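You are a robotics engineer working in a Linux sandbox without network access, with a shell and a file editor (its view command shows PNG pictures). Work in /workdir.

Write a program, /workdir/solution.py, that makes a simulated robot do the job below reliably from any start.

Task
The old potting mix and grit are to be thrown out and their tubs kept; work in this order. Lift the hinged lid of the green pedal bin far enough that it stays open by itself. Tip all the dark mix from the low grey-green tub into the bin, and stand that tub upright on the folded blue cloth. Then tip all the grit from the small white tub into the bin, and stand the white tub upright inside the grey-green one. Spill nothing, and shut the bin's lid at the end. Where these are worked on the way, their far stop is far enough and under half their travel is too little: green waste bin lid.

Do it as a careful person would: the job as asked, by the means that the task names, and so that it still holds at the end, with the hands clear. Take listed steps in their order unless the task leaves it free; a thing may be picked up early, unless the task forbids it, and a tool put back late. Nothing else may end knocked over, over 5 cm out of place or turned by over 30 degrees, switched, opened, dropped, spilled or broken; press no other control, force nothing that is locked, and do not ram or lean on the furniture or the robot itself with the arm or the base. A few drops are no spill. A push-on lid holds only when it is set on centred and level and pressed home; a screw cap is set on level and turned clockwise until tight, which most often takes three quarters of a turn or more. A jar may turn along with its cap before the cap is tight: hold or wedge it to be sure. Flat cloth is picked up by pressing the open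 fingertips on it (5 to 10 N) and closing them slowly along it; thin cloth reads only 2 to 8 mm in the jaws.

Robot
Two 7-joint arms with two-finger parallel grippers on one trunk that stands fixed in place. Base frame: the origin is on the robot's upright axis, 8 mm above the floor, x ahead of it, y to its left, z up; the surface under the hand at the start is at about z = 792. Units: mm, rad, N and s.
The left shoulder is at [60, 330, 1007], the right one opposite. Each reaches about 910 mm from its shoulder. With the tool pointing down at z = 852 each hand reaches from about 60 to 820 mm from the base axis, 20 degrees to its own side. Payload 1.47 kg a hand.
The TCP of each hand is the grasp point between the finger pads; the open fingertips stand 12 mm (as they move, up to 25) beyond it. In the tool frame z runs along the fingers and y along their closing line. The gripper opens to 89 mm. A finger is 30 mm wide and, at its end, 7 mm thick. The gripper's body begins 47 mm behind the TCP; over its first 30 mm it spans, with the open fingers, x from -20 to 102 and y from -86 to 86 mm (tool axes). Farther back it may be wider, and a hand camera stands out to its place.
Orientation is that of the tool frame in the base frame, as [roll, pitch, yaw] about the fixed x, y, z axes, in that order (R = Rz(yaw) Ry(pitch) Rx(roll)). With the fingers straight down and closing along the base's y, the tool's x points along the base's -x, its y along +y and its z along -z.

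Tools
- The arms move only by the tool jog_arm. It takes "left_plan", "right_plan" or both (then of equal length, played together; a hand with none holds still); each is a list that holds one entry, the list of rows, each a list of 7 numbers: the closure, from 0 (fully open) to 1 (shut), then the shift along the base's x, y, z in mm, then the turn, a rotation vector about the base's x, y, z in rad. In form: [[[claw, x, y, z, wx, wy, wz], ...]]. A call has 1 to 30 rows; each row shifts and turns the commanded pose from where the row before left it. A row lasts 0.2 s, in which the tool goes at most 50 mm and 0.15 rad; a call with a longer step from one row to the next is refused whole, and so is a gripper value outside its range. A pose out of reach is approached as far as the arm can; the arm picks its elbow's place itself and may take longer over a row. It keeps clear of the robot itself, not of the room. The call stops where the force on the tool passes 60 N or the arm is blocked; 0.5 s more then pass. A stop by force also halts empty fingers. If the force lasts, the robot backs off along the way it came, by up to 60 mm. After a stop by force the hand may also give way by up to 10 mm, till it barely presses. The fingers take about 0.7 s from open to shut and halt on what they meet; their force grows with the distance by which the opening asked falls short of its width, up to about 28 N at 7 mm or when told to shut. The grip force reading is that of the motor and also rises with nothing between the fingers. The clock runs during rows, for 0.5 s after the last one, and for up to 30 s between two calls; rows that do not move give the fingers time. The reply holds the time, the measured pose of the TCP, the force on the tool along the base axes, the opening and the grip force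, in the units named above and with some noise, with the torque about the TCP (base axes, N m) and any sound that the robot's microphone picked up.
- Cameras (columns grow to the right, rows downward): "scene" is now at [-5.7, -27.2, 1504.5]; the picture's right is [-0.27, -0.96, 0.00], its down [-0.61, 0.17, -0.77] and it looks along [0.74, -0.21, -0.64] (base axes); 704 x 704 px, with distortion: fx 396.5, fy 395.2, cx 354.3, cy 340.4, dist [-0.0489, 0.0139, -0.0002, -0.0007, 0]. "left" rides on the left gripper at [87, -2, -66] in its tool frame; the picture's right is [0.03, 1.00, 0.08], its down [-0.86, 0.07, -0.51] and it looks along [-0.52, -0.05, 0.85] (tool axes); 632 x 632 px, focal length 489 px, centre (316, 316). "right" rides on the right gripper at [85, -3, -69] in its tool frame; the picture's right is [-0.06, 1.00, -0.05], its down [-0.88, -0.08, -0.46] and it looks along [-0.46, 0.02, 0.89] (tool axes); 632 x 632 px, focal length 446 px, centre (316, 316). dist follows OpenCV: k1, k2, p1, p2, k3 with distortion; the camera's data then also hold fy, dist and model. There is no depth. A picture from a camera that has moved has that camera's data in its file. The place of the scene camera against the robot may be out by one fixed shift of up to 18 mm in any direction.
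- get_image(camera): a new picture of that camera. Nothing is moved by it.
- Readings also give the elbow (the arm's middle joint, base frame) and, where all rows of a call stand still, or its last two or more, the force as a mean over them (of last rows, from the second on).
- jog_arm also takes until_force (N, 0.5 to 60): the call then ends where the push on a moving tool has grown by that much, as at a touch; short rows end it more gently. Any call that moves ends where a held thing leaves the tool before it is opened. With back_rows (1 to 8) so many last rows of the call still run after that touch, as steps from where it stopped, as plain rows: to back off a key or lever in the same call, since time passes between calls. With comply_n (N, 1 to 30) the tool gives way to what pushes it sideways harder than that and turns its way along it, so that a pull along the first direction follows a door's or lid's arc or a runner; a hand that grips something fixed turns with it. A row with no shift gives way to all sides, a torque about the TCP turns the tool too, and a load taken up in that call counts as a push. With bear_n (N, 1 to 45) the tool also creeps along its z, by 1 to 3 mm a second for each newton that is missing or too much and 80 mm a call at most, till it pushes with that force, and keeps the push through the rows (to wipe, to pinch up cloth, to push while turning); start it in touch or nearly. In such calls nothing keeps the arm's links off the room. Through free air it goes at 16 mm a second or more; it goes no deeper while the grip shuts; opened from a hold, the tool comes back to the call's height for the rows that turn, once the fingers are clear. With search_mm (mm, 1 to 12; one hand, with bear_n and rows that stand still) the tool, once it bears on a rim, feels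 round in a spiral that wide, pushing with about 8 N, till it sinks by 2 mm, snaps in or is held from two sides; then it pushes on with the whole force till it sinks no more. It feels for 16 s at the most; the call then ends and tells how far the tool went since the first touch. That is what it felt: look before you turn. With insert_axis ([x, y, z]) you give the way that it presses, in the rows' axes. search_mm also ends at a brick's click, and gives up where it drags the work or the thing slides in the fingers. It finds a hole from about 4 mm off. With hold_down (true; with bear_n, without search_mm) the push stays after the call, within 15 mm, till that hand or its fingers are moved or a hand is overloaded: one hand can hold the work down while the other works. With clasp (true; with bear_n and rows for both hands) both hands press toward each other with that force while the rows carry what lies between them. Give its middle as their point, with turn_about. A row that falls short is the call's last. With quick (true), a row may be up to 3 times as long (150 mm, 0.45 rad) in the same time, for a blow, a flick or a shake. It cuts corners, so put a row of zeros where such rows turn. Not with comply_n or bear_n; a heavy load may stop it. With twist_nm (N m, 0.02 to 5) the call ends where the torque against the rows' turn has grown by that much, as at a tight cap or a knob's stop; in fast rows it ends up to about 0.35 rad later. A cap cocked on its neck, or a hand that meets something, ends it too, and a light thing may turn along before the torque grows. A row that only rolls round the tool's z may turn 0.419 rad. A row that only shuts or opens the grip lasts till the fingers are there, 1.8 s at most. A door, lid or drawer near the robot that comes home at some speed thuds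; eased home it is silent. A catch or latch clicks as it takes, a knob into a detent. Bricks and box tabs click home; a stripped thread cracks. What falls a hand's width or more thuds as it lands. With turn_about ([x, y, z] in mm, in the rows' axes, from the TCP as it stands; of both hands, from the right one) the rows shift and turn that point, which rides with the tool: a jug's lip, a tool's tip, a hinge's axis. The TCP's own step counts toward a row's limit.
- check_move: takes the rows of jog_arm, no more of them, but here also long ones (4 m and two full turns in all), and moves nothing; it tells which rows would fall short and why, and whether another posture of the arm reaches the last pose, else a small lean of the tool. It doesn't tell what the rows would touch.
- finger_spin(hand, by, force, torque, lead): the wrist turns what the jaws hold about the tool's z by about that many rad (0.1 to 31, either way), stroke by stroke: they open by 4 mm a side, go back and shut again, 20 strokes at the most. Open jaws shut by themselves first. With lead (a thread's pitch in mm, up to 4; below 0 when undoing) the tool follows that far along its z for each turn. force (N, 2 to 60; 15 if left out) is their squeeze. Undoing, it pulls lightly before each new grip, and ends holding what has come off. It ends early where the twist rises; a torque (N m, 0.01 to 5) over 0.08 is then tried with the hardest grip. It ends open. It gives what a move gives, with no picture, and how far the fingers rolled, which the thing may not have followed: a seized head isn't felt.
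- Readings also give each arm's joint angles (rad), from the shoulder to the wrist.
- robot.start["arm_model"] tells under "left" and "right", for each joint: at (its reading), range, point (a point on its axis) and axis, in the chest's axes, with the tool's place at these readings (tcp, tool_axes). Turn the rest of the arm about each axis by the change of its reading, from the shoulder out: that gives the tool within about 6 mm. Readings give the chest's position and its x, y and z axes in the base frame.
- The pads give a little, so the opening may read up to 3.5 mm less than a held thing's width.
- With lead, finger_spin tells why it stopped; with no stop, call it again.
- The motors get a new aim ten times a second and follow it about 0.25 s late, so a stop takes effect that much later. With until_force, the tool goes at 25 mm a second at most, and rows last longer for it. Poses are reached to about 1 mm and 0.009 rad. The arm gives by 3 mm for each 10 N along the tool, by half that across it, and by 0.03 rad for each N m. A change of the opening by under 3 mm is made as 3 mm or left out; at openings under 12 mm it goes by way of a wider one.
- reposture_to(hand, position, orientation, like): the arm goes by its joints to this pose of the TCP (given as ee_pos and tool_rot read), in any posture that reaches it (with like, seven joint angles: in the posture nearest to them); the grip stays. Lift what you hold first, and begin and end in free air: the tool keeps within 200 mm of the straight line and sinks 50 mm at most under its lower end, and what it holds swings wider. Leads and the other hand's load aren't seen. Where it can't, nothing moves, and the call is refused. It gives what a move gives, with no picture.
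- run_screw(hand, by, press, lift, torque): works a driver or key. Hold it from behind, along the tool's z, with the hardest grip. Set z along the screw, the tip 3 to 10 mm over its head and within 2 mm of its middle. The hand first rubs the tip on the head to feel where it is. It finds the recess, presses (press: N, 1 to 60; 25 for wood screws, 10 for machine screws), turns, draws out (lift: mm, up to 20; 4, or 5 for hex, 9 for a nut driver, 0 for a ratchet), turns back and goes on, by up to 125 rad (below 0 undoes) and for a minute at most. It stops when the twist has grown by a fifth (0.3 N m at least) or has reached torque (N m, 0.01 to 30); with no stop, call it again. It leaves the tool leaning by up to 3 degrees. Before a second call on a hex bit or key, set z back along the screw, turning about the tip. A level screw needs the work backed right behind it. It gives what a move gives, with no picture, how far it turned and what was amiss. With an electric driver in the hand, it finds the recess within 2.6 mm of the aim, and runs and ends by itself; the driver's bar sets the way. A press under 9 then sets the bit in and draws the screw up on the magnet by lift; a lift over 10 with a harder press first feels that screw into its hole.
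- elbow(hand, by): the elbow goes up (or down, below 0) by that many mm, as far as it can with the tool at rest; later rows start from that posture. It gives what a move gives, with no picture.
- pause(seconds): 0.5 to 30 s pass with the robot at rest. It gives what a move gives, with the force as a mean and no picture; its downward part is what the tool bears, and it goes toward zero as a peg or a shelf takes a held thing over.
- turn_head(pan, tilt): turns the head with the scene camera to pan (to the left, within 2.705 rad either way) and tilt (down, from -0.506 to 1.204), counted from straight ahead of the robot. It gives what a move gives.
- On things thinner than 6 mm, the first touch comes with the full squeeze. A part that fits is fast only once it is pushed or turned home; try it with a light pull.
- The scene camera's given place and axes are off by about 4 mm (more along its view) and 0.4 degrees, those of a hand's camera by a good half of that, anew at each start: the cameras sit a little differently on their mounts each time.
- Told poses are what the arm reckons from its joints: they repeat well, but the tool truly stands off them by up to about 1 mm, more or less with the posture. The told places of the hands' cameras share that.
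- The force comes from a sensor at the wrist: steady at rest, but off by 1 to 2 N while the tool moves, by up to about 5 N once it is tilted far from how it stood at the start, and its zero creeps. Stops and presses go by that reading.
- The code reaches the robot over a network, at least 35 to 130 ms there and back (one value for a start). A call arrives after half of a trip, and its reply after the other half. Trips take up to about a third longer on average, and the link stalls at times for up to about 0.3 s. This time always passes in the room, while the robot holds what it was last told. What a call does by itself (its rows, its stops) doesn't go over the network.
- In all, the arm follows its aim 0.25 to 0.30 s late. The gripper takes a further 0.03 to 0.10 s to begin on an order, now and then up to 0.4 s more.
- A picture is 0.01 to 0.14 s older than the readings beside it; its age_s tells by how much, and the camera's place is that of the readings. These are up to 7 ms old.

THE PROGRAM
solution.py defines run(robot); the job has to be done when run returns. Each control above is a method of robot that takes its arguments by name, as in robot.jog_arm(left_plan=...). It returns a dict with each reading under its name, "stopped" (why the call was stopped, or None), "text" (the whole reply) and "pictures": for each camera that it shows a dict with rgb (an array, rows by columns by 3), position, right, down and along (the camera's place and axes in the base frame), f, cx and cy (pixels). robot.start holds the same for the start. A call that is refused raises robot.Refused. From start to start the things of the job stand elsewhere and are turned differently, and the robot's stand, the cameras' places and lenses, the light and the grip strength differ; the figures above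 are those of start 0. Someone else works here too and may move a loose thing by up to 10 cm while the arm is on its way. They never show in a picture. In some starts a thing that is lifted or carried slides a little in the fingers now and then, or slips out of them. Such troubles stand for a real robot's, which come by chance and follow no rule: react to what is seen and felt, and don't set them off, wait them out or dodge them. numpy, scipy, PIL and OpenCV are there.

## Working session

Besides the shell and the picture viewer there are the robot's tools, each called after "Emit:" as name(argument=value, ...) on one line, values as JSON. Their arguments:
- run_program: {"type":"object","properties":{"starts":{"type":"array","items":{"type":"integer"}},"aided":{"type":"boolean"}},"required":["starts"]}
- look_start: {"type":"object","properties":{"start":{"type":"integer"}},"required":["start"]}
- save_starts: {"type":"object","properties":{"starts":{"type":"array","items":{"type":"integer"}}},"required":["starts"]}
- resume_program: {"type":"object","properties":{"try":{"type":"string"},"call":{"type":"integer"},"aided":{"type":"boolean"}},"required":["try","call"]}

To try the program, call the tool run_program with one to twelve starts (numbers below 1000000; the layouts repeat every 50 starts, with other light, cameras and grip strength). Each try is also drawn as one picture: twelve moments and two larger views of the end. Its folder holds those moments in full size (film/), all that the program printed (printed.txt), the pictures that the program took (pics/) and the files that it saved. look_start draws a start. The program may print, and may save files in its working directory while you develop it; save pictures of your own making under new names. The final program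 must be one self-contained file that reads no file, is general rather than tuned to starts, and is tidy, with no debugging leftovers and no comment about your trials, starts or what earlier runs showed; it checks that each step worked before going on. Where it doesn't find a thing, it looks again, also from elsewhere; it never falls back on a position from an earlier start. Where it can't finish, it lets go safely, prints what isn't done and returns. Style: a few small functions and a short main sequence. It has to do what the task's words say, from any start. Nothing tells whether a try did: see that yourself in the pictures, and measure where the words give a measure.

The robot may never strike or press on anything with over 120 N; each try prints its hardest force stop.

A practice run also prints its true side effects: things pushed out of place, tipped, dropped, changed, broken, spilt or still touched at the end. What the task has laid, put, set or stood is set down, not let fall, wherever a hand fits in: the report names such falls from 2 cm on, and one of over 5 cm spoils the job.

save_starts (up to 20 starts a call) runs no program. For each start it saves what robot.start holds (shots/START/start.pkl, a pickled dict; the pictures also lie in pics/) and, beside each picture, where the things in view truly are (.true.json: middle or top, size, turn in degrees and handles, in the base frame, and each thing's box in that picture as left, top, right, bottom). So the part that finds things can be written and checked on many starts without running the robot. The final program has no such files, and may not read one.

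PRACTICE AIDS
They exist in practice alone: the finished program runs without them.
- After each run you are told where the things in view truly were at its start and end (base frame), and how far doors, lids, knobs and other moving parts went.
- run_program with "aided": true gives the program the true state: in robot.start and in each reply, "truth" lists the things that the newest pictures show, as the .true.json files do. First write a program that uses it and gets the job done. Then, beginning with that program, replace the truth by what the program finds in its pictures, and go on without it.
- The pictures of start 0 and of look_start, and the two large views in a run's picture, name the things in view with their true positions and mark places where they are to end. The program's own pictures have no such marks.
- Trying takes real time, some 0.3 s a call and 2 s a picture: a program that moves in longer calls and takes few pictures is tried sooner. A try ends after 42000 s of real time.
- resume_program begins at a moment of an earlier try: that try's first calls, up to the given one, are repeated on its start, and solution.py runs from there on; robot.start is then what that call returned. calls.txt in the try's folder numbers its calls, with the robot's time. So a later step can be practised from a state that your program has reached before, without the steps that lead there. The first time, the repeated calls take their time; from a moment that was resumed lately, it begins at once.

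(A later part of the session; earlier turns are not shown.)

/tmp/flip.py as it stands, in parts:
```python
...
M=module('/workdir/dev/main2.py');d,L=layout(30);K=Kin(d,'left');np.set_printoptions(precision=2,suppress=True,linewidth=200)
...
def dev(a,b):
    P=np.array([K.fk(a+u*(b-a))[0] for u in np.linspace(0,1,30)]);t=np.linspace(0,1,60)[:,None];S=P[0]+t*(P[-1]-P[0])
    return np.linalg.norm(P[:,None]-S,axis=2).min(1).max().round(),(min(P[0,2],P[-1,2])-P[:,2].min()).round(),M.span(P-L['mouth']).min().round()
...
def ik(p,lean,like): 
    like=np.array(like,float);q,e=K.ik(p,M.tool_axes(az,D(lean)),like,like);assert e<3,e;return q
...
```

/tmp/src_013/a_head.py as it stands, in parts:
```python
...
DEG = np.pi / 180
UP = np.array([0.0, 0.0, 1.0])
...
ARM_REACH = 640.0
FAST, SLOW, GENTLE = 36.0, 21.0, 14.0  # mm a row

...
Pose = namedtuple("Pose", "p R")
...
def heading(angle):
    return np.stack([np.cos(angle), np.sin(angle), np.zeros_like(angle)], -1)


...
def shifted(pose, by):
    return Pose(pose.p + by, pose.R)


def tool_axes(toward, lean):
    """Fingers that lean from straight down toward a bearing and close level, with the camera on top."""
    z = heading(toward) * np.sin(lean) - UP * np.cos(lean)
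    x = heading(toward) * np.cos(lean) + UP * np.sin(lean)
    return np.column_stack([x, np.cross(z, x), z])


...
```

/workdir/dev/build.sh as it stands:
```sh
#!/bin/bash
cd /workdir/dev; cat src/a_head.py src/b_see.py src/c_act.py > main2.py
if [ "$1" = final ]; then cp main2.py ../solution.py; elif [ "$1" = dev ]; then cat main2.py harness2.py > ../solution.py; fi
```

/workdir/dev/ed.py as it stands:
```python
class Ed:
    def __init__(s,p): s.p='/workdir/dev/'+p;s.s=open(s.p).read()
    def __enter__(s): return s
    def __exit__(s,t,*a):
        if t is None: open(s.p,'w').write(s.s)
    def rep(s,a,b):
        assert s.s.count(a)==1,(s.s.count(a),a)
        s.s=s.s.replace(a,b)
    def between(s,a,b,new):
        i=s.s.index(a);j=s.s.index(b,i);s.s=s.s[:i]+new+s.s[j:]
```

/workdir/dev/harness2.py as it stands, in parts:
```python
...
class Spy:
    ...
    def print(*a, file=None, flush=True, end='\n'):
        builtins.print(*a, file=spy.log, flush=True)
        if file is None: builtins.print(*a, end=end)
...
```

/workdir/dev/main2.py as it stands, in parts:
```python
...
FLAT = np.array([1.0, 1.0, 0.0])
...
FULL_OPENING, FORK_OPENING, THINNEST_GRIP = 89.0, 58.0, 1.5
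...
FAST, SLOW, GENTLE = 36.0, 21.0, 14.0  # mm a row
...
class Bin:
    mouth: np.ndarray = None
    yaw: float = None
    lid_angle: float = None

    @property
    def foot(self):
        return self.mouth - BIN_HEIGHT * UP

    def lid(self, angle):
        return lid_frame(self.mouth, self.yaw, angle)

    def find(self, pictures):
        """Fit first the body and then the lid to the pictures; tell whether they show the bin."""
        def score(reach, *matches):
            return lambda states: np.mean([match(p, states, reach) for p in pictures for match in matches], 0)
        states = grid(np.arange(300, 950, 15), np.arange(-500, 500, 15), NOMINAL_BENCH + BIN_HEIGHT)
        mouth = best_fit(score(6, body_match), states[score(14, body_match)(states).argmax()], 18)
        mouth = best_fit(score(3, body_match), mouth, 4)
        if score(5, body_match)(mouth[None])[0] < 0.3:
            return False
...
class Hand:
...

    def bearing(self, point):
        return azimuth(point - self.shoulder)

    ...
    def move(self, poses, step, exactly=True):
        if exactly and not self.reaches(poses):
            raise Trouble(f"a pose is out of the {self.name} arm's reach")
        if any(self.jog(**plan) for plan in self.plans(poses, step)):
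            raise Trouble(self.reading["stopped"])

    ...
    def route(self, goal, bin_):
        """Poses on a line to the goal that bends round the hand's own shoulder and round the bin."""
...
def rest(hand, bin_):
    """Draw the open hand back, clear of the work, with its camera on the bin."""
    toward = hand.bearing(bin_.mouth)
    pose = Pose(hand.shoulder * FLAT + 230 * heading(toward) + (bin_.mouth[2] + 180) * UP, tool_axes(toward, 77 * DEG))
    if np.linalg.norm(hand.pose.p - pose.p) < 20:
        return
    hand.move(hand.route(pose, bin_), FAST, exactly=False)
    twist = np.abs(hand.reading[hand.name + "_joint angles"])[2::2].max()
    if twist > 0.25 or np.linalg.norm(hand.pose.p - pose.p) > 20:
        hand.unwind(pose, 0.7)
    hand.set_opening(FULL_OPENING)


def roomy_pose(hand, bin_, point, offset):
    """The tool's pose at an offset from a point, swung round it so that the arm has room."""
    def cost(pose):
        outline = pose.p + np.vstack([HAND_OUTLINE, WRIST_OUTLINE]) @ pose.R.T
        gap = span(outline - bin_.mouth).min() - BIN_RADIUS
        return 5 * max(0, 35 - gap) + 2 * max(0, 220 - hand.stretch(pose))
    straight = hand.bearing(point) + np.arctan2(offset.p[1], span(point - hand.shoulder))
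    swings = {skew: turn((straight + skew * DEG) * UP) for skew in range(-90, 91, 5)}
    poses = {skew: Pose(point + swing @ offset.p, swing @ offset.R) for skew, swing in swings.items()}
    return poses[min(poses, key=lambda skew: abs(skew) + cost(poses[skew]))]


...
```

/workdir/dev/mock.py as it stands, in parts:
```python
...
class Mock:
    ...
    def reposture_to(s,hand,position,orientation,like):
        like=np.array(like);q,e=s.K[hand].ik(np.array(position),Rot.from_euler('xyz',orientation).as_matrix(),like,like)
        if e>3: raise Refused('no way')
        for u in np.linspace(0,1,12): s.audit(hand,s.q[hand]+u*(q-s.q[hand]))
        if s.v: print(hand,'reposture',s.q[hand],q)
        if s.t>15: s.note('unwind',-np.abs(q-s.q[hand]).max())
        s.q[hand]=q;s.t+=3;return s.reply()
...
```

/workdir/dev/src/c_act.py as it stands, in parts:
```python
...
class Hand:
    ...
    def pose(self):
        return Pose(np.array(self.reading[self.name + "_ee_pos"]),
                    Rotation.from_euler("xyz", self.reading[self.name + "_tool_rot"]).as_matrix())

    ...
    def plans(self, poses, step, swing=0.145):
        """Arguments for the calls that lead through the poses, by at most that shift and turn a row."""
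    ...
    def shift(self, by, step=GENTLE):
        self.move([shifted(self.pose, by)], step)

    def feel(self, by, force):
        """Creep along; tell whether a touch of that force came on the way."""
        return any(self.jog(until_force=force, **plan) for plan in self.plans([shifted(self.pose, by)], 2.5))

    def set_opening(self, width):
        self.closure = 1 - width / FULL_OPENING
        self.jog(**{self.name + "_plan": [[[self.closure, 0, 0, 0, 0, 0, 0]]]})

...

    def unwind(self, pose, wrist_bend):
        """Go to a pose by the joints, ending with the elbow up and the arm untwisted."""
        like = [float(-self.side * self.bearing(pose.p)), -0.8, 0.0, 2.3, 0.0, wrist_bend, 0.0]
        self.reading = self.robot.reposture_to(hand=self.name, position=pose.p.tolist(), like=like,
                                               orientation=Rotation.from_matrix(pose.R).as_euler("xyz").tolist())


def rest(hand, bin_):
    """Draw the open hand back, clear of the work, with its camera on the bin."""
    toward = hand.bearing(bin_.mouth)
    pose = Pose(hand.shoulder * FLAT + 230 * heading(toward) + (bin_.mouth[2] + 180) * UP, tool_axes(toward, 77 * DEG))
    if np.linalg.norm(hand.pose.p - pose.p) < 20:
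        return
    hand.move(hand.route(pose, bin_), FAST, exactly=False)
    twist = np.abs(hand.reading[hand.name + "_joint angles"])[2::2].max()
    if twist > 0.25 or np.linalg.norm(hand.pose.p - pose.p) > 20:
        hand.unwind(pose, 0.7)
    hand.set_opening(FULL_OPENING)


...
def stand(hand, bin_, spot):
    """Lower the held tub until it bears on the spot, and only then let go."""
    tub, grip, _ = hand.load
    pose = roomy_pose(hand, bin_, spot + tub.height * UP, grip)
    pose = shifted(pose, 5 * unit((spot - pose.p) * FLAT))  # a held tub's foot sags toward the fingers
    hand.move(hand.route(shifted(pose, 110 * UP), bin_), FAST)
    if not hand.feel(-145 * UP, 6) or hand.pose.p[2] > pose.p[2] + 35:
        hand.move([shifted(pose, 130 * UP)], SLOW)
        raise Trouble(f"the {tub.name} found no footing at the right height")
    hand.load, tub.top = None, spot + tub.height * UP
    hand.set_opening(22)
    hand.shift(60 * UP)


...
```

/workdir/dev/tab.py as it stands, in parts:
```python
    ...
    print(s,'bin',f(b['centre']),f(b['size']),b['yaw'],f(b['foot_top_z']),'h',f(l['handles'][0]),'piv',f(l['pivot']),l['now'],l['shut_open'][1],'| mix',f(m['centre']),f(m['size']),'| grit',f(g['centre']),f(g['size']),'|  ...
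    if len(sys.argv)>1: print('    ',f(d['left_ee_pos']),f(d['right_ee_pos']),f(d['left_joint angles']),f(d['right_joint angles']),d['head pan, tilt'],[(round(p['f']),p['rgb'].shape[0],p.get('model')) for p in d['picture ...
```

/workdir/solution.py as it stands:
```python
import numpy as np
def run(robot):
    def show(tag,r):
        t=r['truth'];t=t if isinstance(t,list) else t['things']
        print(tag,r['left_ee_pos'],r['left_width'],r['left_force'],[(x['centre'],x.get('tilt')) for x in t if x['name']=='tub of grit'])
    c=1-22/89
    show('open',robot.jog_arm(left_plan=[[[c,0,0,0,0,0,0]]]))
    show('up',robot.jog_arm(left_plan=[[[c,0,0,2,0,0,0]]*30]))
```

```bash
cd /workdir/dev; python - <<'E'
from ed import Ed
with Ed('src/a_head.py') as e:
    e.rep("FAST, SLOW, GENTLE = 36.0, 21.0, 14.0  # mm a row","FAST, SLOW, GENTLE, CREEP = 36.0, 21.0, 14.0, 2.5  # mm a row")
with Ed('src/c_act.py') as e:
    e.rep("self.plans([shifted(self.pose, by)], 2.5))","self.plans([shifted(self.pose, by)], CREEP))")
    e.rep('''    hand.set_opening(22)
    hand.shift(60 * UP)''','''    hand.set_opening(22)
    hand.shift(60 * UP, CREEP)''')
    e.rep('''    if twist > 0.25 or''','''    if twist > 1.2:  # a wrist that has rolled over can roll back only while it is straight
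        hand.unwind(Pose(pose.p + 70 * heading(toward), tool_axes(toward, 95 * DEG)), 0.0)
    if twist > 0.25 or''')
E
./build.sh dev; cat >> ../solution.py <<'E'
_W=Work
def Work(robot):
    w=_W(robot); w.bin=Bin(np.array([649.,35,1153]),np.float64(23*DEG),0.); return w
E
```

```text
(no output)
```

Emit:
resume_program(try="015_start80", call=26, aided=true)

```text
start 80: the program ran to its end; ended at 53 s after 32 calls; force stops 0; side effects: none; picture: runs/018_start80/film.png
truly, at the start (base frame, mm): green waste bin lid middle [649.0, 35.0, 1169.0], turned to -0.0 degrees (shut 0.0, open 94.0); tub of potting mix middle [766.0, -220.0, 837.0], turned 145.0 degrees; green waste bin middle [649.0, 35.0, 978.0], turned -67.0 degrees; folded cleaning cloth middle [545.0, -389.0, 815.0]; tub of grit middle [624.0, 314.0, 843.0], turned 73.0 degrees; soil tub top [766.0, -220.0, 810.0], turned 145.0 degrees
truly, at the end (base frame, mm): green waste bin lid middle [786.0, 92.0, 1280.0], turned to 94.0 degrees (shut 0.0, open 94.0); tub of potting mix middle [766.0, -220.0, 837.0], turned 145.0 degrees; green waste bin middle [649.0, 35.0, 978.0], turned -67.0 degrees; folded cleaning cloth middle [545.0, -389.0, 815.0]; tub of grit middle [624.0, 314.0, 843.0], turned 73.0 degrees; soil tub top [766.0, -220.0, 810.0], turned 145.0 degrees
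truly, parts that move: green waste bin lid turns from 0 (shut) to 94 (open) degrees: -0 at the start, -0 to 94 on the way, 94 at the end; green waste bin pedal turns from 0 (shut) to 6 (open) degrees: -0 at the start, -0 to -0 on the way, -0 at the end
Trouble: it found no way there; nothing moved
Trouble: a pose is out of the left arm's reach
Trouble: a pose is out of the left arm's reach
Trouble: a pose is out of the left arm's reach
Trouble: a pose is out of the left arm's reach
Trouble: a pose is out of the left arm's reach
Trouble: a pose is out of the left arm's reach
Trouble: a pose is out of the left arm's reach
Trouble: a pose is out of the left arm's reach
Not done: tip out the grey-green tub and stand it on the cloth; tip out the white tub and stand it in the grey-green one; shut the bin
bin=3.55 yaw=0.83 lid=1.23
```

```bash
cd /workdir/dev; sed -E 's/  +/ /g' ../runs/018_start80/log.txt | head -14 | cut -c1-250; grep -h 'unwind' ../runs/015*/log.txt | sed -E 's/  +/ /g' | grep rest | cut -c1-170 | head -8
```

```text
1 t45 open_bin:676>see_bin:466>rest:401 L [ 265. 228. 1333.] q [ 1.18 -1.02 0.1 2.07 2.3 -1.09 -2.33] F [ 0.4 -0.3 -0.4] w 88.7 
 * green waste bin [649. 35. 978. 0.]
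 * green waste bin lid [94.]
 * tub of potting mix [ 766. -220. 837. 0.]
 * tub of grit [624. 314. 843. 0.]
 * folded cleaning cloth [ 545. -389. 815. 0.]
2 see_bin:466>rest:404>unwind:391 reposture_to REFUSED it found no way there; nothing moved
Trouble: it found no way there; nothing moved
3 back_off:727>see_bin:467 picture 0 left
4 back_off:727>see_bin:467 picture 1 right
 # Bin find (True, array([2.72, 1.42, 1.39]), -0.7, 1.0)
5 open_bin:676>see_bin:467 picture 2 left
6 open_bin:676>see_bin:467 picture 3 right
 # Bin find (True, array([2.54, 1.43, 1.34]), -0.8, 1.1)
6 t13 see_bin:464>rest:404>unwind:391 L [ 254. 206. 1339.] q [ 0.56 -1.49 0. 2.54 0.01 0.74 -0.01] F [-0.2 -0.3 -0.1] w 88.7 
9 t18 see_bin:464>rest:404>unwind:391 R [ 258. -212. 1339.] q [ 0.53 -1.49 0. 2.54 0.02 0.74 -0.02] F [-0.4 -0.7 0.2] w 88.7 
29 t46 see_bin:464>rest:404>unwind:391 R [ 257. -211. 1325.] q [ 0.54 -1.52 0. 2.59 0.01 0.73 -0.01] F [-0.4 -1. -0.1] w 0.0 
8 t16 see_bin:464>rest:404>unwind:391 R [ 253. -206. 1327.] q [ 0.56 -1.52 0. 2.58 0.02 0.73 -0.02] F [-0.1 0.2 -0.1] w 88.8 
28 t43 see_bin:464>rest:404>unwind:391 L [ 266. 226. 1336.] q [ 0.45 -1.49 0. 2.55 0.02 0.74 -0.02] F [-0.1 0.1 -0.3] w 0.0 
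8 t16 see_bin:464>rest:404>unwind:391 R [ 237. -183. 1319.] q [ 0.68 -1.54 0. 2.62 0.01 0.72 -0.01] F [-1. 1. 0.1] w 88.7 
242 t396 see_bin:464>rest:404>unwind:391 R [ 235. -181. 1320.] q [ 0.68 -1.54 0.01 2.61 0.03 0.73 -0.02] F [-1.9 1.1 0.1] w 58.0 
8 t16 see_bin:464>rest:404>unwind:391 R [ 251. -202. 1324.] q [ 0.58 -1.52 0. 2.59 0.01 0.73 -0.01] F [-0.2 0.6 0. ] w 88.8 
```

```bash
cd /workdir/dev; cat main2.py > ../solution.py; cat >> ../solution.py <<'E'
def run(robot):
    np.set_printoptions(precision=2,suppress=True)
    h=Hand(robot,'left');P=h.pose;q0=list(h.reading['left_joint angles']);az=h.bearing(np.array([649.,35,1153]))
    Q=lambda:np.array(h.reading['left_joint angles'])
    for r,z,lean in((280,1400,110),(280,1450,110),(280,1450,120),(330,1400,105),(330,1420,90),(350,1350,90),(330,1334,77),(280,1480,100),(230,1500,130),(300,1250,77),(230,1334,100)):
        try:
            h.unwind(Pose(h.shoulder*FLAT+r*heading(az)+z*UP,tool_axes(az,lean*DEG)),0.0);print(r,z,lean,Q())
        except robot.Refused as e: print(r,z,lean,e);continue
        try: h.reading=robot.reposture_to(hand='left',position=P.p.tolist(),orientation=Rotation.from_matrix(P.R).as_euler('xyz').tolist(),like=q0);print('    back',Q())
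        except robot.Refused as e: print('    back',e);break
E
```

```text
(no output)
```

Emit:
resume_program(try="015_start80", call=27, aided=true)

```text
start 80: the program ran to its end; ended at 125 s after 20 calls; force stops 0; side effects: none; picture: runs/019_start80/film.png
truly, at the start (base frame, mm): green waste bin lid middle [649.0, 35.0, 1169.0], turned to -0.0 degrees (shut 0.0, open 94.0); tub of potting mix middle [766.0, -220.0, 837.0], turned 145.0 degrees; green waste bin middle [649.0, 35.0, 978.0], turned -67.0 degrees; folded cleaning cloth middle [545.0, -389.0, 815.0]; tub of grit middle [624.0, 314.0, 843.0], turned 73.0 degrees; soil tub top [766.0, -220.0, 810.0], turned 145.0 degrees
truly, at the end (base frame, mm): green waste bin lid middle [786.0, 92.0, 1280.0], turned to 94.0 degrees (shut 0.0, open 94.0); tub of potting mix middle [766.0, -220.0, 837.0], turned 145.0 degrees; green waste bin middle [649.0, 35.0, 978.0], turned -67.0 degrees; folded cleaning cloth middle [545.0, -389.0, 815.0]; tub of grit middle [624.0, 314.0, 843.0], turned 73.0 degrees; soil tub top [766.0, -220.0, 810.0], turned 145.0 degrees
truly, parts that move: green waste bin lid turns from 0 (shut) to 94 (open) degrees: -0 at the start, -0 to 94 on the way, 94 at the end
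280 1400 110 it found no way there; nothing moved
280 1450 110 [-1.13 -1.03  0.12  2.27 -1.15 -1.4   1.85]
    back [ 1.21 -1.    0.1   2.07  2.28 -1.11 -2.31]
280 1450 120 [ 0.62 -1.16 -0.12  2.29 -2.77  0.1   2.63]
    back [ 1.21 -1.01  0.11  2.07  2.28 -1.1  -2.31]
330 1400 105 [ 0.52 -1.01 -0.14  2.24 -2.56 -0.1   2.45]
    back [ 1.21 -1.01  0.11  2.07  2.28 -1.1  -2.31]
330 1420 90 [-0.93 -0.86  0.18  1.97 -1.58 -1.25  2.05]
    back [ 1.21 -1.01  0.1   2.07  2.28 -1.1  -2.31]
350 1350 90 [ 0.34 -0.87 -0.06  2.11 -2.7  -0.38  2.68]
    back [ 1.21 -1.01  0.1   2.07  2.28 -1.11 -2.31]
330 1334 77 [ 1.53 -0.86 -0.14  2.07  1.94 -1.09 -2.12]
    back [ 1.21 -1.01  0.1   2.07  2.28 -1.1  -2.31]
280 1480 100 [-0.02 -1.18  0.19  2.28  1.09  0.42 -0.79]
    back [ 1.22 -1.01  0.1   2.07  2.27 -1.11 -2.3 ]
230 1500 130 [ 0.28 -1.25  0.1   2.27  2.79  0.18 -2.63]
    back [ 1.21 -1.01  0.1   2.07  2.29 -1.1  -2.31]
300 1250 77 [ 1.73 -1.08 -0.12  2.47  1.77 -1.24 -1.84]
    back [ 1.21 -1.    0.11  2.07  2.28 -1.11 -2.3 ]
230 1334 100 it found no way there; nothing moved
```

```bash
cd /workdir/dev; cat >> /tmp/flip.py <<'E'
print('=====')
C=[]
for r,z,lean in((230,1334,77),(280,1400,110),(280,1450,120),(230,1500,130),(330,1520,125),(350,1480,110),(280,1480,100),(330,1450,80),(300,1360,77),(250,1280,77),(230,1400,85)):
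    m=ik(sh*M.FLAT+r*M.heading(az)+z*M.UP,lean,[-az,-.8,0,2.3,0,0,0]);C.append((r,z,lean,m.round(2).tolist(),float(dev(np.array([1.18,-1.01,.1,2.07,2.31,-1.09,-2.33]),m)[0])))
open('/tmp/C.txt','w').write('C=%r\n'%C)
E
python /tmp/flip.py >/dev/null; cat main2.py /tmp/C.txt > ../solution.py; cat >> ../solution.py <<'E'
def run(robot):
    np.set_printoptions(precision=2,suppress=True)
    h=Hand(robot,'left');P=h.pose;q0=list(h.reading['left_joint angles']);az=h.bearing(np.array([649.,35,1153]))
    def go(P,like):
        t=h.reading['time_s'];h.reading=robot.reposture_to(hand='left',position=P.p.tolist(),orientation=Rotation.from_matrix(P.R).as_euler('xyz').tolist(),like=like)
        return np.array(h.reading['left_joint angles']),round(h.reading['time_s']-t,1),[l for l in h.reading['text'].split('\n') if not l.startswith(('left','right','chest','head','time_s','stopped'))]
    for r,z,lean,like,d in C:
        try: print(r,z,lean,like,d,*go(Pose(h.shoulder*FLAT+r*heading(az)+z*UP,tool_axes(az,lean*DEG)),like))
        except robot.Refused as e: print(r,z,lean,like,d,e);continue
        try:
            q=go(P,q0)[0]
            if abs(q-q0).max()>.2: print('    back',q)
        except robot.Refused as e: print('    back',e);break
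E
```

```text
(no output)
```

Emit:
resume_program(try="015_start80", call=27, aided=true)

```text
start 80: the program ran to its end; ended at 111 s after 21 calls; force stops 0; side effects: none; picture: runs/020_start80/film.png
truly, at the start (base frame, mm): green waste bin lid middle [649.0, 35.0, 1169.0], turned to -0.0 degrees (shut 0.0, open 94.0); tub of potting mix middle [766.0, -220.0, 837.0], turned 145.0 degrees; green waste bin middle [649.0, 35.0, 978.0], turned -67.0 degrees; folded cleaning cloth middle [545.0, -389.0, 815.0]; tub of grit middle [624.0, 314.0, 843.0], turned 73.0 degrees; soil tub top [766.0, -220.0, 810.0], turned 145.0 degrees
truly, at the end (base frame, mm): green waste bin lid middle [786.0, 92.0, 1280.0], turned to 94.0 degrees (shut 0.0, open 94.0); tub of potting mix middle [766.0, -220.0, 837.0], turned 145.0 degrees; green waste bin middle [649.0, 35.0, 978.0], turned -67.0 degrees; folded cleaning cloth middle [545.0, -389.0, 815.0]; tub of grit middle [624.0, 314.0, 843.0], turned 73.0 degrees; soil tub top [766.0, -220.0, 810.0], turned 145.0 degrees
truly, parts that move: green waste bin lid turns from 0 (shut) to 94 (open) degrees: -0 at the start, -0 to 94 on the way, 94 at the end
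230 1334 77 [0.46, -1.5, 0.0, 2.56, 0.0, 0.74, 0.0] 211.0 [ 1.52 -1.    0.09  2.12  2.05 -1.3  -2.12] 1.2 []
280 1400 110 [0.46, -1.26, 0.0, 2.77, 0.0, -0.29, 0.0] 138.0 it found no way there; nothing moved
280 1450 120 [0.46, -1.11, 0.0, 2.68, 0.0, -0.53, 0.0] 129.0 [ 0.61 -1.16 -0.12  2.3  -2.75  0.1   2.61] 6.6 []
230 1500 130 [0.46, -1.14, 0.0, 2.63, 0.0, -0.61, 0.0] 130.0 [ 0.28 -1.24  0.1   2.27  2.77  0.18 -2.61] 2.2 []
330 1520 125 [0.46, -0.8, 0.0, 2.4, 0.0, -0.64, 0.0] 127.0 [ 2.07 -0.97 -0.34  2.2   0.73 -1.19 -1.68] 2.5 []
350 1480 110 [0.46, -0.89, 0.0, 2.42, 0.0, -0.31, 0.0] 125.0 [-0.69 -0.85  0.2   2.15 -1.16 -0.94  1.64] 5.2 []
280 1480 100 [0.46, -1.15, 0.0, 2.38, 0.0, 0.17, 0.0] 111.0 [-0.02 -1.18  0.19  2.29  1.09  0.41 -0.79] 2.5 []
330 1450 80 [0.46, -0.97, 0.0, 2.15, 0.0, 0.57, 0.0] 156.0 [ 0.45 -0.97  0.01  2.15  0.01  0.57 -0.01] 3.4 []
300 1360 77 [0.46, -1.22, 0.0, 2.46, 0.0, 0.55, 0.0] 189.0 [ 1.77 -0.87 -0.12  1.99  1.85 -1.33 -2.11] 2.2 []
250 1280 77 [0.46, -1.58, 0.0, 2.75, 0.0, 0.62, 0.0] 181.0 [ 1.46 -1.09  0.07  2.34  2.04 -1.17 -2.03] 1.2 []
230 1400 85 [0.46, -1.4, 0.0, 2.45, 0.0, 0.61, 0.0] 166.0 [-0.73 -0.92 -0.09  1.97 -1.87 -1.38  2.12] 6.1 []
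```

```bash
cd /workdir/dev; sed -i '/^for q in (\[1.18/,$d' /tmp/flip.py; cat >> /tmp/flip.py <<'E'
F=[np.array(q) for q in ([1.18,-1.01,.1,2.07,2.31,-1.09,-2.33],[1.52,-1,.08,2.11,2.06,-1.3,-2.13],ik(p0,77,[.6,-1.4,0,2.5,2.8,-.7,-2.8]),ik(p0,77,[-.3,-1,0,2.1,-2.3,-1.1,2.3]))]
O=[]
for r in (180,230,280,330,380):
  for z in (1150,1200,1450,1500,1550,1600,1650):
    for lean in (50,60,70,77,85,95,105):
        try: m=ik(sh*M.FLAT+r*M.heading(az)+z*M.UP,lean,[-az,-.8,0,2.3,0,0.5,0])
        except AssertionError: continue
        if m[5]>.52 and m[3]<2.7: O.append(([int(dev(q,m)[0]) for q in F],r,z,lean,m))
for o in sorted(O,key=lambda o:o[0][0]+o[0][2])[:16]: print(*o)
E
python /tmp/flip.py
```

```text
[-3.05 -2.02 -3.05 -0.05 -3.05 -1.66 -3.05] [3.05 2.06 3.05 3.16 3.05 3.11 3.05]
[ 0.46 -1.5   0.    2.56  0.    0.74  0.  ]
[70, 66, 109, 67] 180 1650 105 [ 0.46 -1.    0.    1.75  0.    0.55  0.  ]
[90, 95, 94, 92] 180 1650 95 [ 0.46 -0.9   0.    1.53  0.    0.86  0.  ]
[91, 99, 95, 93] 230 1650 95 [ 0.46 -0.82  0.    1.55  0.    0.76  0.  ]
[91, 97, 100, 92] 180 1600 95 [ 0.46 -1.06  0.    1.79  0.    0.75  0.  ]
[90, 99, 102, 92] 230 1600 95 [ 0.46 -0.97  0.    1.81  0.    0.65  0.  ]
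[97, 108, 104, 99] 280 1650 95 [ 0.46 -0.72  0.    1.54  0.    0.67  0.  ]
[99, 105, 105, 100] 180 1550 95 [ 0.46 -1.2   0.    2.02  0.    0.67  0.  ]
[97, 105, 108, 99] 230 1550 95 [ 0.46 -1.1   0.    2.03  0.    0.55  0.  ]
[95, 106, 112, 97] 280 1600 95 [ 0.46 -0.86  0.    1.8   0.    0.55  0.  ]
[108, 121, 119, 111] 330 1650 95 [ 0.46 -0.61  0.    1.5   0.    0.59  0.  ]
[114, 119, 120, 115] 180 1500 95 [ 0.46 -1.34  0.    2.22  0.    0.6   0.  ]
[123, 130, 115, 125] 230 1600 85 [ 0.46 -0.87  0.    1.58  0.    0.94  0.  ]
[125, 136, 117, 128] 280 1600 85 [ 0.46 -0.77  0.    1.58  0.    0.85  0.  ]
[124, 128, 119, 125] 180 1600 85 [ 0.46 -0.94  0.    1.56  0.    1.04  0.  ]
[124, 132, 120, 126] 230 1550 85 [ 0.46 -1.01  0.    1.84  0.    0.83  0.  ]
[125, 136, 122, 128] 280 1550 85 [ 0.46 -0.91  0.    1.84  0.    0.73  0.  ]
```

```bash
cd /workdir/dev; python - <<'E'
from ed import Ed
with Ed('src/c_act.py') as e:
    e.rep('''    def bearing(self, point):''','''    @property
    def twist(self):
        return np.abs(self.reading[self.name + "_joint angles"])[2::2].max()

    def is_at(self, pose):
        return np.linalg.norm(self.pose.p - pose.p) < 20

    def bearing(self, point):''')
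    e.between('''    if np.linalg.norm(hand.pose.p - pose.p) < 20:''','\n\ndef roomy_pose','''    if not hand.is_at(pose):
        hand.move(hand.route(pose, bin_), FAST, exactly=False)
        hand.set_opening(FULL_OPENING)
    if hand.twist > 1.2:  # a wrist that has rolled over needs room to roll back
        hand.unwind(Pose(pose.p + 250 * UP, tool_axes(toward, 93 * DEG)), 0.7)
    if hand.twist > 0.25 or not hand.is_at(pose):
        hand.unwind(pose, 0.7)
''')
E
./build.sh; cat main2.py > ../solution.py; cat >> ../solution.py <<'E'
def run(robot):
    np.set_printoptions(precision=2,suppress=True)
    for name in('left','right'):
        h=Hand(robot,name);Q=lambda:np.array(h.reading[name+'_joint angles'])
        for i,(m,like) in enumerate((([649.,35,1153],None),([560.,130,1140],[1.5,-1,0,2.1,2.1,-1.3,-2.1]),([700.,-60,1160],[-.3,-1,0,2.1,-2.3,-1.1,2.3]),([600.,0,1135],[.6,-1,0,2,2.8,-.9,-2.8]))):
            b=Bin(np.array(m));az=h.bearing(b.mouth);p=h.shoulder*FLAT+230*heading(az)+(m[2]+180)*UP
            try:
                if like:
                    for P in (Pose(p+250*UP,tool_axes(az,93*DEG)),Pose(p,tool_axes(az,77*DEG))):
                        h.reading=robot.reposture_to(hand=name,position=P.p.tolist(),orientation=Rotation.from_matrix(P.R).as_euler('xyz').tolist(),like=like)
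                print(name,Q(),end=' -> ');rest(h,b);print(Q())
            except robot.Refused as e: print(e)
E
```

```text
(no output)
```

Emit:
resume_program(try="015_start80", call=27, aided=true)

```text
start 80: the program ran to its end; ended at 116 s after 26 calls; force stops 0; side effects: none; picture: runs/021_start80/film.png
truly, at the start (base frame, mm): green waste bin lid middle [649.0, 35.0, 1169.0], turned to -0.0 degrees (shut 0.0, open 94.0); tub of potting mix middle [766.0, -220.0, 837.0], turned 145.0 degrees; green waste bin middle [649.0, 35.0, 978.0], turned -67.0 degrees; folded cleaning cloth middle [545.0, -389.0, 815.0]; tub of grit middle [624.0, 314.0, 843.0], turned 73.0 degrees; soil tub top [766.0, -220.0, 810.0], turned 145.0 degrees
truly, at the end (base frame, mm): green waste bin lid middle [786.0, 92.0, 1280.0], turned to 94.0 degrees (shut 0.0, open 94.0); tub of potting mix middle [766.0, -220.0, 837.0], turned 145.0 degrees; green waste bin middle [649.0, 35.0, 978.0], turned -67.0 degrees; folded cleaning cloth middle [545.0, -389.0, 815.0]; tub of grit middle [624.0, 314.0, 843.0], turned 73.0 degrees; soil tub top [766.0, -220.0, 810.0], turned 145.0 degrees
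truly, parts that move: green waste bin lid turns from 0 (shut) to 94 (open) degrees: -0 at the start, -0 to 94 on the way, 94 at the end
left [ 1.18 -1.01  0.1   2.07  2.31 -1.09 -2.33] -> [ 0.45 -1.5   0.    2.56  0.01  0.73 -0.01]
left [ 1.43 -1.03  0.09  2.19  2.05 -1.28 -2.09] -> [ 0.36 -1.54  0.01  2.62  0.02  0.72 -0.01]
left [-0.29 -0.99 -0.1   2.06 -2.21 -1.16  2.26] -> [ 0.53 -1.48  0.    2.54  0.02  0.73 -0.02]
left [ 1.17 -1.06  0.11  2.14  2.38 -1.   -2.38] -> [ 0.53 -1.55  0.    2.63  0.03  0.71 -0.02]
right [ 0.56 -1.48  0.    2.53  0.01  0.75 -0.01] -> [ 0.56 -1.48  0.    2.53  0.01  0.75 -0.01]
right [ 1.64 -1.04  0.1   2.16  2.16 -1.17 -2.18] -> [ 0.73 -1.54  0.01  2.61  0.01  0.72 -0.01]
right [-0.38 -1.   -0.1   2.06 -2.25 -1.13  2.29] -> [ 0.39 -1.48  0.01  2.54  0.02  0.74 -0.01]
right [ 1.16 -1.07  0.11  2.14  2.38 -1.   -2.38] -> [ 0.54 -1.55  0.    2.63  0.01  0.72 -0.01]
```

```bash
cd /workdir/dev; python - <<'E'
from ed import Ed
with Ed('src/c_act.py') as e:
    e.between('''    def unwind(self''','\n\ndef rest','''    def unwind(self, pose, wrist_bend):
        """Go to a pose by the joints, if there is a way, ending with the elbow up and the arm untwisted."""
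        like = [float(-self.side * self.bearing(pose.p)), -0.8, 0.0, 2.3, 0.0, wrist_bend, 0.0]
        with suppress(self.robot.Refused):
            self.reading = self.robot.reposture_to(hand=self.name, position=pose.p.tolist(), like=like,
                                                   orientation=Rotation.from_matrix(pose.R).as_euler("xyz").tolist())
''')
E
./build.sh dev; rm -rf /tmp/src_021; cp -r src /tmp/src_021
```

```text
(no output)
```

Emit:
run_program(starts=[80,84,85,86,87,101,104,110,113,121,124,131], aided=true)

```text
start 80: the program ran to its end; ended at 384 s after 225 calls; force stops 0; side effects: none; picture: runs/022_start80/film.png
truly, at the start (base frame, mm): green waste bin lid middle [649.0, 35.0, 1169.0], turned to -0.0 degrees (shut 0.0, open 94.0); tub of potting mix middle [766.0, -220.0, 837.0], turned 145.0 degrees; green waste bin middle [649.0, 35.0, 978.0], turned -67.0 degrees; folded cleaning cloth middle [545.0, -389.0, 815.0]; tub of grit middle [624.0, 314.0, 843.0], turned 73.0 degrees; soil tub top [766.0, -220.0, 810.0], turned 145.0 degrees
truly, at the end (base frame, mm): green waste bin lid middle [649.0, 34.0, 1169.0], turned to -0.0 degrees (shut 0.0, open 94.0); tub of potting mix middle [550.0, -386.0, 850.0], turned 118.0 degrees; green waste bin middle [650.0, 34.0, 978.0], turned -68.0 degrees; folded cleaning cloth middle [545.0, -389.0, 814.0]; tub of grit middle [555.0, -391.0, 861.0], turned 18.0 degrees; soil tub top [550.0, -386.0, 823.0], turned 118.0 degrees
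truly, parts that move: green waste bin lid turns from 0 (shut) to 94 (open) degrees: -0 at the start, -0 to 94 on the way, -0 at the end; green waste bin pedal turns from 0 (shut) to 6 (open) degrees: -0 at the start, -0 to -0 on the way, -0 at the end
Done.
bin=4.41 yaw=1.75 lid=0.91 shift=5.84 -body=-0.59 blue=4.18 grey=5.56 whit=3.11 -still=-0.74 follow=5.91 pours=2

start 84: the program ran to its end; ended at 372 s after 224 calls; force stops 0; side effects: none; picture: runs/022_start84/film.png
truly, at the start (base frame, mm): green waste bin lid middle [604.0, 97.0, 1167.0], turned to -0.0 degrees (shut 0.0, open 94.0); tub of potting mix middle [713.0, -246.0, 835.0], turned 39.0 degrees; green waste bin middle [605.0, 97.0, 977.0], turned -99.0 degrees; folded cleaning cloth middle [446.0, -367.0, 814.0]; tub of grit middle [420.0, 421.0, 842.0], turned 132.0 degrees; soil tub top [713.0, -246.0, 808.0], turned 39.0 degrees
truly, at the end (base frame, mm): green waste bin lid middle [606.0, 101.0, 1167.0], turned to -0.0 degrees (shut 0.0, open 94.0); tub of potting mix middle [446.0, -361.0, 849.0], turned 37.0 degrees; green waste bin middle [607.0, 101.0, 977.0], turned -97.0 degrees; folded cleaning cloth middle [446.0, -366.0, 812.0]; tub of grit middle [457.0, -365.0, 860.0], turned 63.0 degrees; soil tub top [446.0, -361.0, 822.0], turned 37.0 degrees
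truly, parts that move: green waste bin lid turns from 0 (shut) to 94 (open) degrees: -0 at the start, -0 to 94 on the way, -0 at the end; green waste bin pedal turns from 0 (shut) to 6 (open) degrees: -0 at the start, -0 to -0 on the way, -0 at the end
Done.
bin=11.71 yaw=3.05 lid=1.4 shift=6.29 -body=-0.59 blue=6.33 grey=5.36 whit=7.08 -still=-0.78 follow=7.39 pours=2

start 85: the program ran to its end; ended at 364 s after 224 calls; force stops 0; side effects: none; picture: runs/022_start85/film.png
truly, at the start (base frame, mm): green waste bin lid middle [604.0, -50.0, 1171.0], turned to -0.0 degrees (shut 0.0, open 94.0); tub of potting mix middle [703.0, -390.0, 839.0], turned 125.0 degrees; green waste bin middle [605.0, -50.0, 980.0], turned -83.0 degrees; folded cleaning cloth middle [498.0, -390.0, 817.0]; tub of grit middle [579.0, 237.0, 845.0], turned 88.0 degrees; soil tub top [703.0, -390.0, 812.0], turned 125.0 degrees
truly, at the end (base frame, mm): green waste bin lid middle [605.0, -51.0, 1171.0], turned to -0.0 degrees (shut 0.0, open 94.0); tub of potting mix middle [505.0, -386.0, 853.0], turned 112.0 degrees; green waste bin middle [606.0, -51.0, 980.0], turned -83.0 degrees; folded cleaning cloth middle [498.0, -389.0, 816.0]; tub of grit middle [515.0, -392.0, 864.0], turned 25.0 degrees; soil tub top [505.0, -387.0, 826.0], turned 112.0 degrees
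truly, parts that move: green waste bin lid turns from 0 (shut) to 94 (open) degrees: -0 at the start, -0 to 94 on the way, -0 at the end; green waste bin pedal turns from 0 (shut) to 6 (open) degrees: -0 at the start, -0 to -0 on the way, -0 at the end
Done.
bin=2.41 yaw=0.41 lid=2.26 shift=2.61 -body=-0.7 blue=4.12 grey=4.75 whit=2.18 -still=-0.81 follow=2.82 pours=2

start 86: the program ran to its end; ended at 376 s after 226 calls; force stops 0; side effects: none; picture: runs/022_start86/film.png
truly, at the start (base frame, mm): green waste bin lid middle [574.0, 77.0, 1153.0], turned to -0.0 degrees (shut 0.0, open 94.0); tub of potting mix middle [652.0, -234.0, 821.0], turned -167.0 degrees; green waste bin middle [575.0, 77.0, 963.0], turned -108.0 degrees; folded cleaning cloth middle [414.0, -313.0, 800.0]; tub of grit middle [504.0, 508.0, 828.0], turned -40.0 degrees; soil tub top [652.0, -234.0, 794.0], turned -167.0 degrees
truly, at the end (base frame, mm): green waste bin lid middle [575.0, 79.0, 1153.0], turned to -0.0 degrees (shut 0.0, open 94.0); tub of potting mix middle [414.0, -315.0, 835.0], turned -159.0 degrees; green waste bin middle [576.0, 78.0, 963.0], turned -107.0 degrees; folded cleaning cloth middle [414.0, -312.0, 798.0]; tub of grit middle [418.0, -319.0, 845.0], turned -157.0 degrees; soil tub top [414.0, -315.0, 807.0], turned -159.0 degrees
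truly, parts that move: green waste bin lid turns from 0 (shut) to 94 (open) degrees: -0 at the start, -0 to 94 on the way, -0 at the end; green waste bin pedal turns from 0 (shut) to 6 (open) degrees: -0 at the start, -0 to -0 on the way, -0 at the end
Done.
bin=4.32 yaw=0.49 lid=3.66 shift=2.16 -body=-0.61 blue=4.46 grey=5.55 whit=3.45 -still=-0.76 follow=5.05 pours=2

start 87: the program ran to its end; ended at 375 s after 225 calls; force stops 0; side effects: none; picture: runs/022_start87/film.png
truly, at the start (base frame, mm): green waste bin lid middle [561.0, 68.0, 1169.0], turned to -0.0 degrees (shut 0.0, open 94.0); tub of potting mix middle [676.0, -277.0, 837.0], turned 35.0 degrees; green waste bin middle [562.0, 68.0, 978.0], turned -71.0 degrees; folded cleaning cloth middle [414.0, -327.0, 815.0]; tub of grit middle [351.0, 266.0, 843.0], turned 85.0 degrees; soil tub top [676.0, -277.0, 810.0], turned 35.0 degrees
truly, at the end (base frame, mm): green waste bin lid middle [562.0, 67.0, 1169.0], turned to -0.0 degrees (shut 0.0, open 94.0); tub of potting mix middle [422.0, -319.0, 851.0], turned 56.0 degrees; green waste bin middle [563.0, 67.0, 978.0], turned -71.0 degrees; folded cleaning cloth middle [414.0, -327.0, 814.0]; tub of grit middle [428.0, -325.0, 862.0], turned 37.0 degrees; soil tub top [423.0, -319.0, 824.0], turned 56.0 degrees
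truly, parts that move: green waste bin lid turns from 0 (shut) to 94 (open) degrees: -0 at the start, -0 to 94 on the way, -0 at the end; green waste bin pedal turns from 0 (shut) to 6 (open) degrees: -0 at the start, -0 to -0 on the way, -0 at the end
Done.
bin=3.22 yaw=0.42 lid=0.52 shift=1.6 -body=-0.71 blue=5.58 grey=3.43 whit=1.5 -still=-0.72 follow=2.22 pours=2

start 101: the program ran to its end; ended at 435 s after 245 calls; force stops 0; side effects: none; picture: runs/022_start101/film.png
truly, at the start (base frame, mm): green waste bin lid middle [716.0, 69.0, 1168.0], turned to -0.0 degrees (shut 0.0, open 94.0); tub of potting mix middle [898.0, -299.0, 836.0], turned 141.0 degrees; green waste bin middle [717.0, 69.0, 977.0], turned -99.0 degrees; folded cleaning cloth middle [634.0, -398.0, 814.0]; tub of grit middle [590.0, 375.0, 842.0], turned 92.0 degrees
truly, at the end (base frame, mm): green waste bin lid middle [716.0, 70.0, 1168.0], turned to -0.0 degrees (shut 0.0, open 94.0); tub of potting mix middle [635.0, -400.0, 849.0], turned 124.0 degrees; green waste bin middle [717.0, 70.0, 977.0], turned -98.0 degrees; folded cleaning cloth middle [634.0, -397.0, 812.0]; tub of grit middle [638.0, -406.0, 859.0], turned 23.0 degrees; soil tub top [635.0, -400.0, 822.0], turned 124.0 degrees
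truly, parts that move: green waste bin lid turns from 0 (shut) to 94 (open) degrees: -0 at the start, -0 to 94 on the way, -0 at the end; green waste bin pedal turns from 0 (shut) to 6 (open) degrees: -0 at the start, -0 to -0 on the way, -0 at the end
Done.
bin=6.14 yaw=0.66 lid=1.9 shift=4.5 -body=-0.63 blue=6.84 whit=4.2 grey=3.81 -still=-0.77 follow=4.41 pours=2

start 104: the program ran to its end; ended at 411 s after 245 calls; force stops 0; side effects: none; picture: runs/022_start104/film.png
truly, at the start (base frame, mm): green waste bin lid middle [633.0, 129.0, 1169.0], turned to -0.0 degrees (shut 0.0, open 94.0); tub of potting mix middle [740.0, -88.0, 837.0], turned 13.0 degrees; green waste bin middle [634.0, 129.0, 979.0], turned -95.0 degrees; folded cleaning cloth middle [485.0, -224.0, 816.0]; tub of grit middle [461.0, 525.0, 844.0], turned -133.0 degrees; soil tub top [740.0, -88.0, 810.0], turned 13.0 degrees
truly, at the end (base frame, mm): green waste bin lid middle [636.0, 132.0, 1169.0], turned to -0.0 degrees (shut 0.0, open 94.0); tub of potting mix middle [487.0, -219.0, 851.0], turned 4.0 degrees; green waste bin middle [637.0, 132.0, 979.0], turned -94.0 degrees; folded cleaning cloth middle [485.0, -223.0, 814.0]; tub of grit middle [492.0, -223.0, 861.0], turned 160.0 degrees; soil tub top [487.0, -219.0, 824.0], turned 4.0 degrees
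truly, parts that move: green waste bin lid turns from 0 (shut) to 94 (open) degrees: -0 at the start, -0 to 94 on the way, -0 at the end; green waste bin pedal turns from 0 (shut) to 6 (open) degrees: -0 at the start, -0 to -0 on the way, -0 at the end
Trouble: the white tub is no longer where it was seen
Done.
bin=2.94 yaw=0.56 lid=1.2 shift=4.82 -body=-0.62 blue=4.43 grey=6.85 whit=2.49 -still=-0.45 follow=3.19 pours=2

start 110: the program ran to its end; ended at 379 s after 224 calls; force stops 0; side effects: none; picture: runs/022_start110/film.png
truly, at the start (base frame, mm): green waste bin lid middle [538.0, 138.0, 1173.0], turned to -0.0 degrees (shut 0.0, open 94.0); tub of potting mix middle [679.0, -56.0, 841.0], turned 88.0 degrees; green waste bin middle [539.0, 138.0, 982.0], turned -75.0 degrees; folded cleaning cloth middle [392.0, -132.0, 819.0]; tub of grit middle [472.0, 382.0, 847.0], turned 32.0 degrees; soil tub top [679.0, -56.0, 814.0], turned 88.0 degrees
truly, at the end (base frame, mm): green waste bin lid middle [538.0, 138.0, 1173.0], turned to -0.0 degrees (shut 0.0, open 94.0); tub of potting mix middle [393.0, -125.0, 855.0], turned 104.0 degrees; green waste bin middle [539.0, 138.0, 982.0], turned -75.0 degrees; folded cleaning cloth middle [392.0, -131.0, 818.0]; tub of grit middle [399.0, -126.0, 865.0], turned -56.0 degrees; soil tub top [393.0, -125.0, 827.0], turned 104.0 degrees
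truly, parts that move: green waste bin lid turns from 0 (shut) to 94 (open) degrees: -0 at the start, -0 to 94 on the way, -0 at the end; green waste bin pedal turns from 0 (shut) to 6 (open) degrees: -0 at the start, -0 to -0 on the way, -0 at the end
Done.
bin=10.34 yaw=0.55 lid=0.58 shift=3.03 -body=-0.54 blue=4.64 grey=3.88 whit=4.76 -still=-0.78 follow=3.71 pours=2

start 113: the program ran to its end; ended at 311 s after 187 calls; force stops 0; side effects: none; picture: runs/022_start113/film.png
truly, at the start (base frame, mm): green waste bin lid middle [575.0, 127.0, 1164.0], turned to -0.0 degrees (shut 0.0, open 94.0); tub of potting mix middle [694.0, -213.0, 832.0], turned -128.0 degrees; green waste bin middle [576.0, 127.0, 974.0], turned -75.0 degrees; folded cleaning cloth middle [439.0, -160.0, 811.0]; tub of grit middle [337.0, 566.0, 839.0], turned -89.0 degrees; soil tub top [694.0, -213.0, 805.0], turned -128.0 degrees
truly, at the end (base frame, mm): green waste bin lid middle [577.0, 126.0, 1164.0], turned to -0.0 degrees (shut 0.0, open 94.0); tub of potting mix middle [449.0, -150.0, 847.0], turned -121.0 degrees; green waste bin middle [578.0, 126.0, 974.0], turned -76.0 degrees; folded cleaning cloth middle [439.0, -160.0, 809.0]; tub of grit middle [463.0, -137.0, 857.0], turned -149.0 degrees; soil tub top [449.0, -151.0, 820.0], turned -121.0 degrees
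truly, parts that move: green waste bin lid turns from 0 (shut) to 94 (open) degrees: -0 at the start, -0 to 94 on the way, -0 at the end; green waste bin pedal turns from 0 (shut) to 6 (open) degrees: -0 at the start, -0 to -0 on the way, -0 at the end
Done.
bin=3.76 yaw=0.33 lid=0.97 shift=2.45 -body=-0.46 blue=3.63 grey=4.15 whit=4.75 -still=-0.68 follow=3.17 pours=1

start 121: the program ran to its end; ended at 347 s after 207 calls; force stops 0; side effects: none; picture: runs/022_start121/film.png
truly, at the start (base frame, mm): green waste bin lid middle [590.0, 117.0, 1157.0], turned to -0.0 degrees (shut 0.0, open 94.0); tub of potting mix middle [805.0, -296.0, 825.0], turned 89.0 degrees; green waste bin middle [591.0, 117.0, 966.0], turned -99.0 degrees; folded cleaning cloth middle [508.0, -271.0, 803.0]; tub of grit middle [408.0, 489.0, 831.0], turned -41.0 degrees
truly, at the end (base frame, mm): green waste bin lid middle [590.0, 118.0, 1157.0], turned to -0.0 degrees (shut 0.0, open 94.0); tub of potting mix middle [525.0, -261.0, 839.0], turned 82.0 degrees; green waste bin middle [591.0, 117.0, 966.0], turned -99.0 degrees; folded cleaning cloth middle [509.0, -271.0, 802.0]; tub of grit middle [528.0, -264.0, 849.0], turned -135.0 degrees; soil tub top [525.0, -261.0, 811.0], turned 82.0 degrees
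truly, parts that move: green waste bin lid turns from 0 (shut) to 94 (open) degrees: -0 at the start, -0 to 94 on the way, -0 at the end; green waste bin pedal turns from 0 (shut) to 6 (open) degrees: -0 at the start, -0 to -0 on the way, -0 at the end
Done.
bin=10.08 yaw=1.59 lid=2.42 shift=11.24 -body=-0.64 blue=6.72 whit=5.47 grey=4.46 -still=-0.79 follow=10.41 pours=1

start 124: the program ran to its end; ended at 445 s after 245 calls; force stops 0; side effects: none; picture: runs/022_start124/film.png
truly, at the start (base frame, mm): green waste bin lid middle [676.0, 76.0, 1171.0], turned to -0.0 degrees (shut 0.0, open 94.0); tub of potting mix middle [808.0, -171.0, 839.0], turned 176.0 degrees; green waste bin middle [677.0, 76.0, 981.0], turned -69.0 degrees; folded cleaning cloth middle [602.0, -406.0, 818.0]; tub of grit middle [545.0, 433.0, 846.0], turned -85.0 degrees; soil tub top [808.0, -171.0, 812.0], turned 176.0 degrees
truly, at the end (base frame, mm): green waste bin lid middle [676.0, 76.0, 1171.0], turned to -0.0 degrees (shut 0.0, open 94.0); tub of potting mix middle [601.0, -402.0, 852.0], turned 150.0 degrees; green waste bin middle [677.0, 76.0, 981.0], turned -69.0 degrees; folded cleaning cloth middle [603.0, -406.0, 816.0]; tub of grit middle [602.0, -408.0, 863.0], turned -164.0 degrees; soil tub top [601.0, -402.0, 825.0], turned 150.0 degrees
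truly, parts that move: green waste bin lid turns from 0 (shut) to 94 (open) degrees: -0 at the start, -0 to 94 on the way, -0 at the end; green waste bin pedal turns from 0 (shut) to 6 (open) degrees: -0 at the start, -0 to -0 on the way, -0 at the end
Done.
bin=3.8 yaw=0.88 lid=0.74 shift=2.55 -body=-0.54 blue=5.23 whit=2.64 grey=4.59 -still=-0.72 follow=2.33 pours=2

start 131: the program ran to its end; ended at 370 s after 224 calls; force stops 0; side effects: none; picture: runs/022_start131/film.png
truly, at the start (base frame, mm): green waste bin lid middle [610.0, 133.0, 1170.0], turned to -0.0 degrees (shut 0.0, open 94.0); tub of potting mix middle [708.0, -179.0, 838.0], turned 57.0 degrees; green waste bin middle [611.0, 133.0, 979.0], turned -64.0 degrees; folded cleaning cloth middle [475.0, -195.0, 816.0]; tub of grit middle [508.0, 493.0, 844.0], turned -95.0 degrees; soil tub top [708.0, -179.0, 811.0], turned 57.0 degrees
truly, at the end (base frame, mm): green waste bin lid middle [613.0, 129.0, 1170.0], turned to -0.0 degrees (shut 0.0, open 94.0); tub of potting mix middle [475.0, -188.0, 852.0], turned 44.0 degrees; green waste bin middle [614.0, 130.0, 979.0], turned -66.0 degrees; folded cleaning cloth middle [475.0, -194.0, 815.0]; tub of grit middle [488.0, -188.0, 863.0], turned -144.0 degrees; soil tub top [476.0, -189.0, 825.0], turned 44.0 degrees
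truly, parts that move: green waste bin lid turns from 0 (shut) to 94 (open) degrees: -0 at the start, -0 to 94 on the way, -0 at the end; green waste bin pedal turns from 0 (shut) to 6 (open) degrees: -0 at the start, -0 to -0 on the way, -0 at the end
Done.
bin=6.29 yaw=0.78 lid=0.87 shift=2.28 -body=-0.53 blue=2.1 grey=6.2 whit=4.65 -still=-0.69 follow=5.07 pours=2
```

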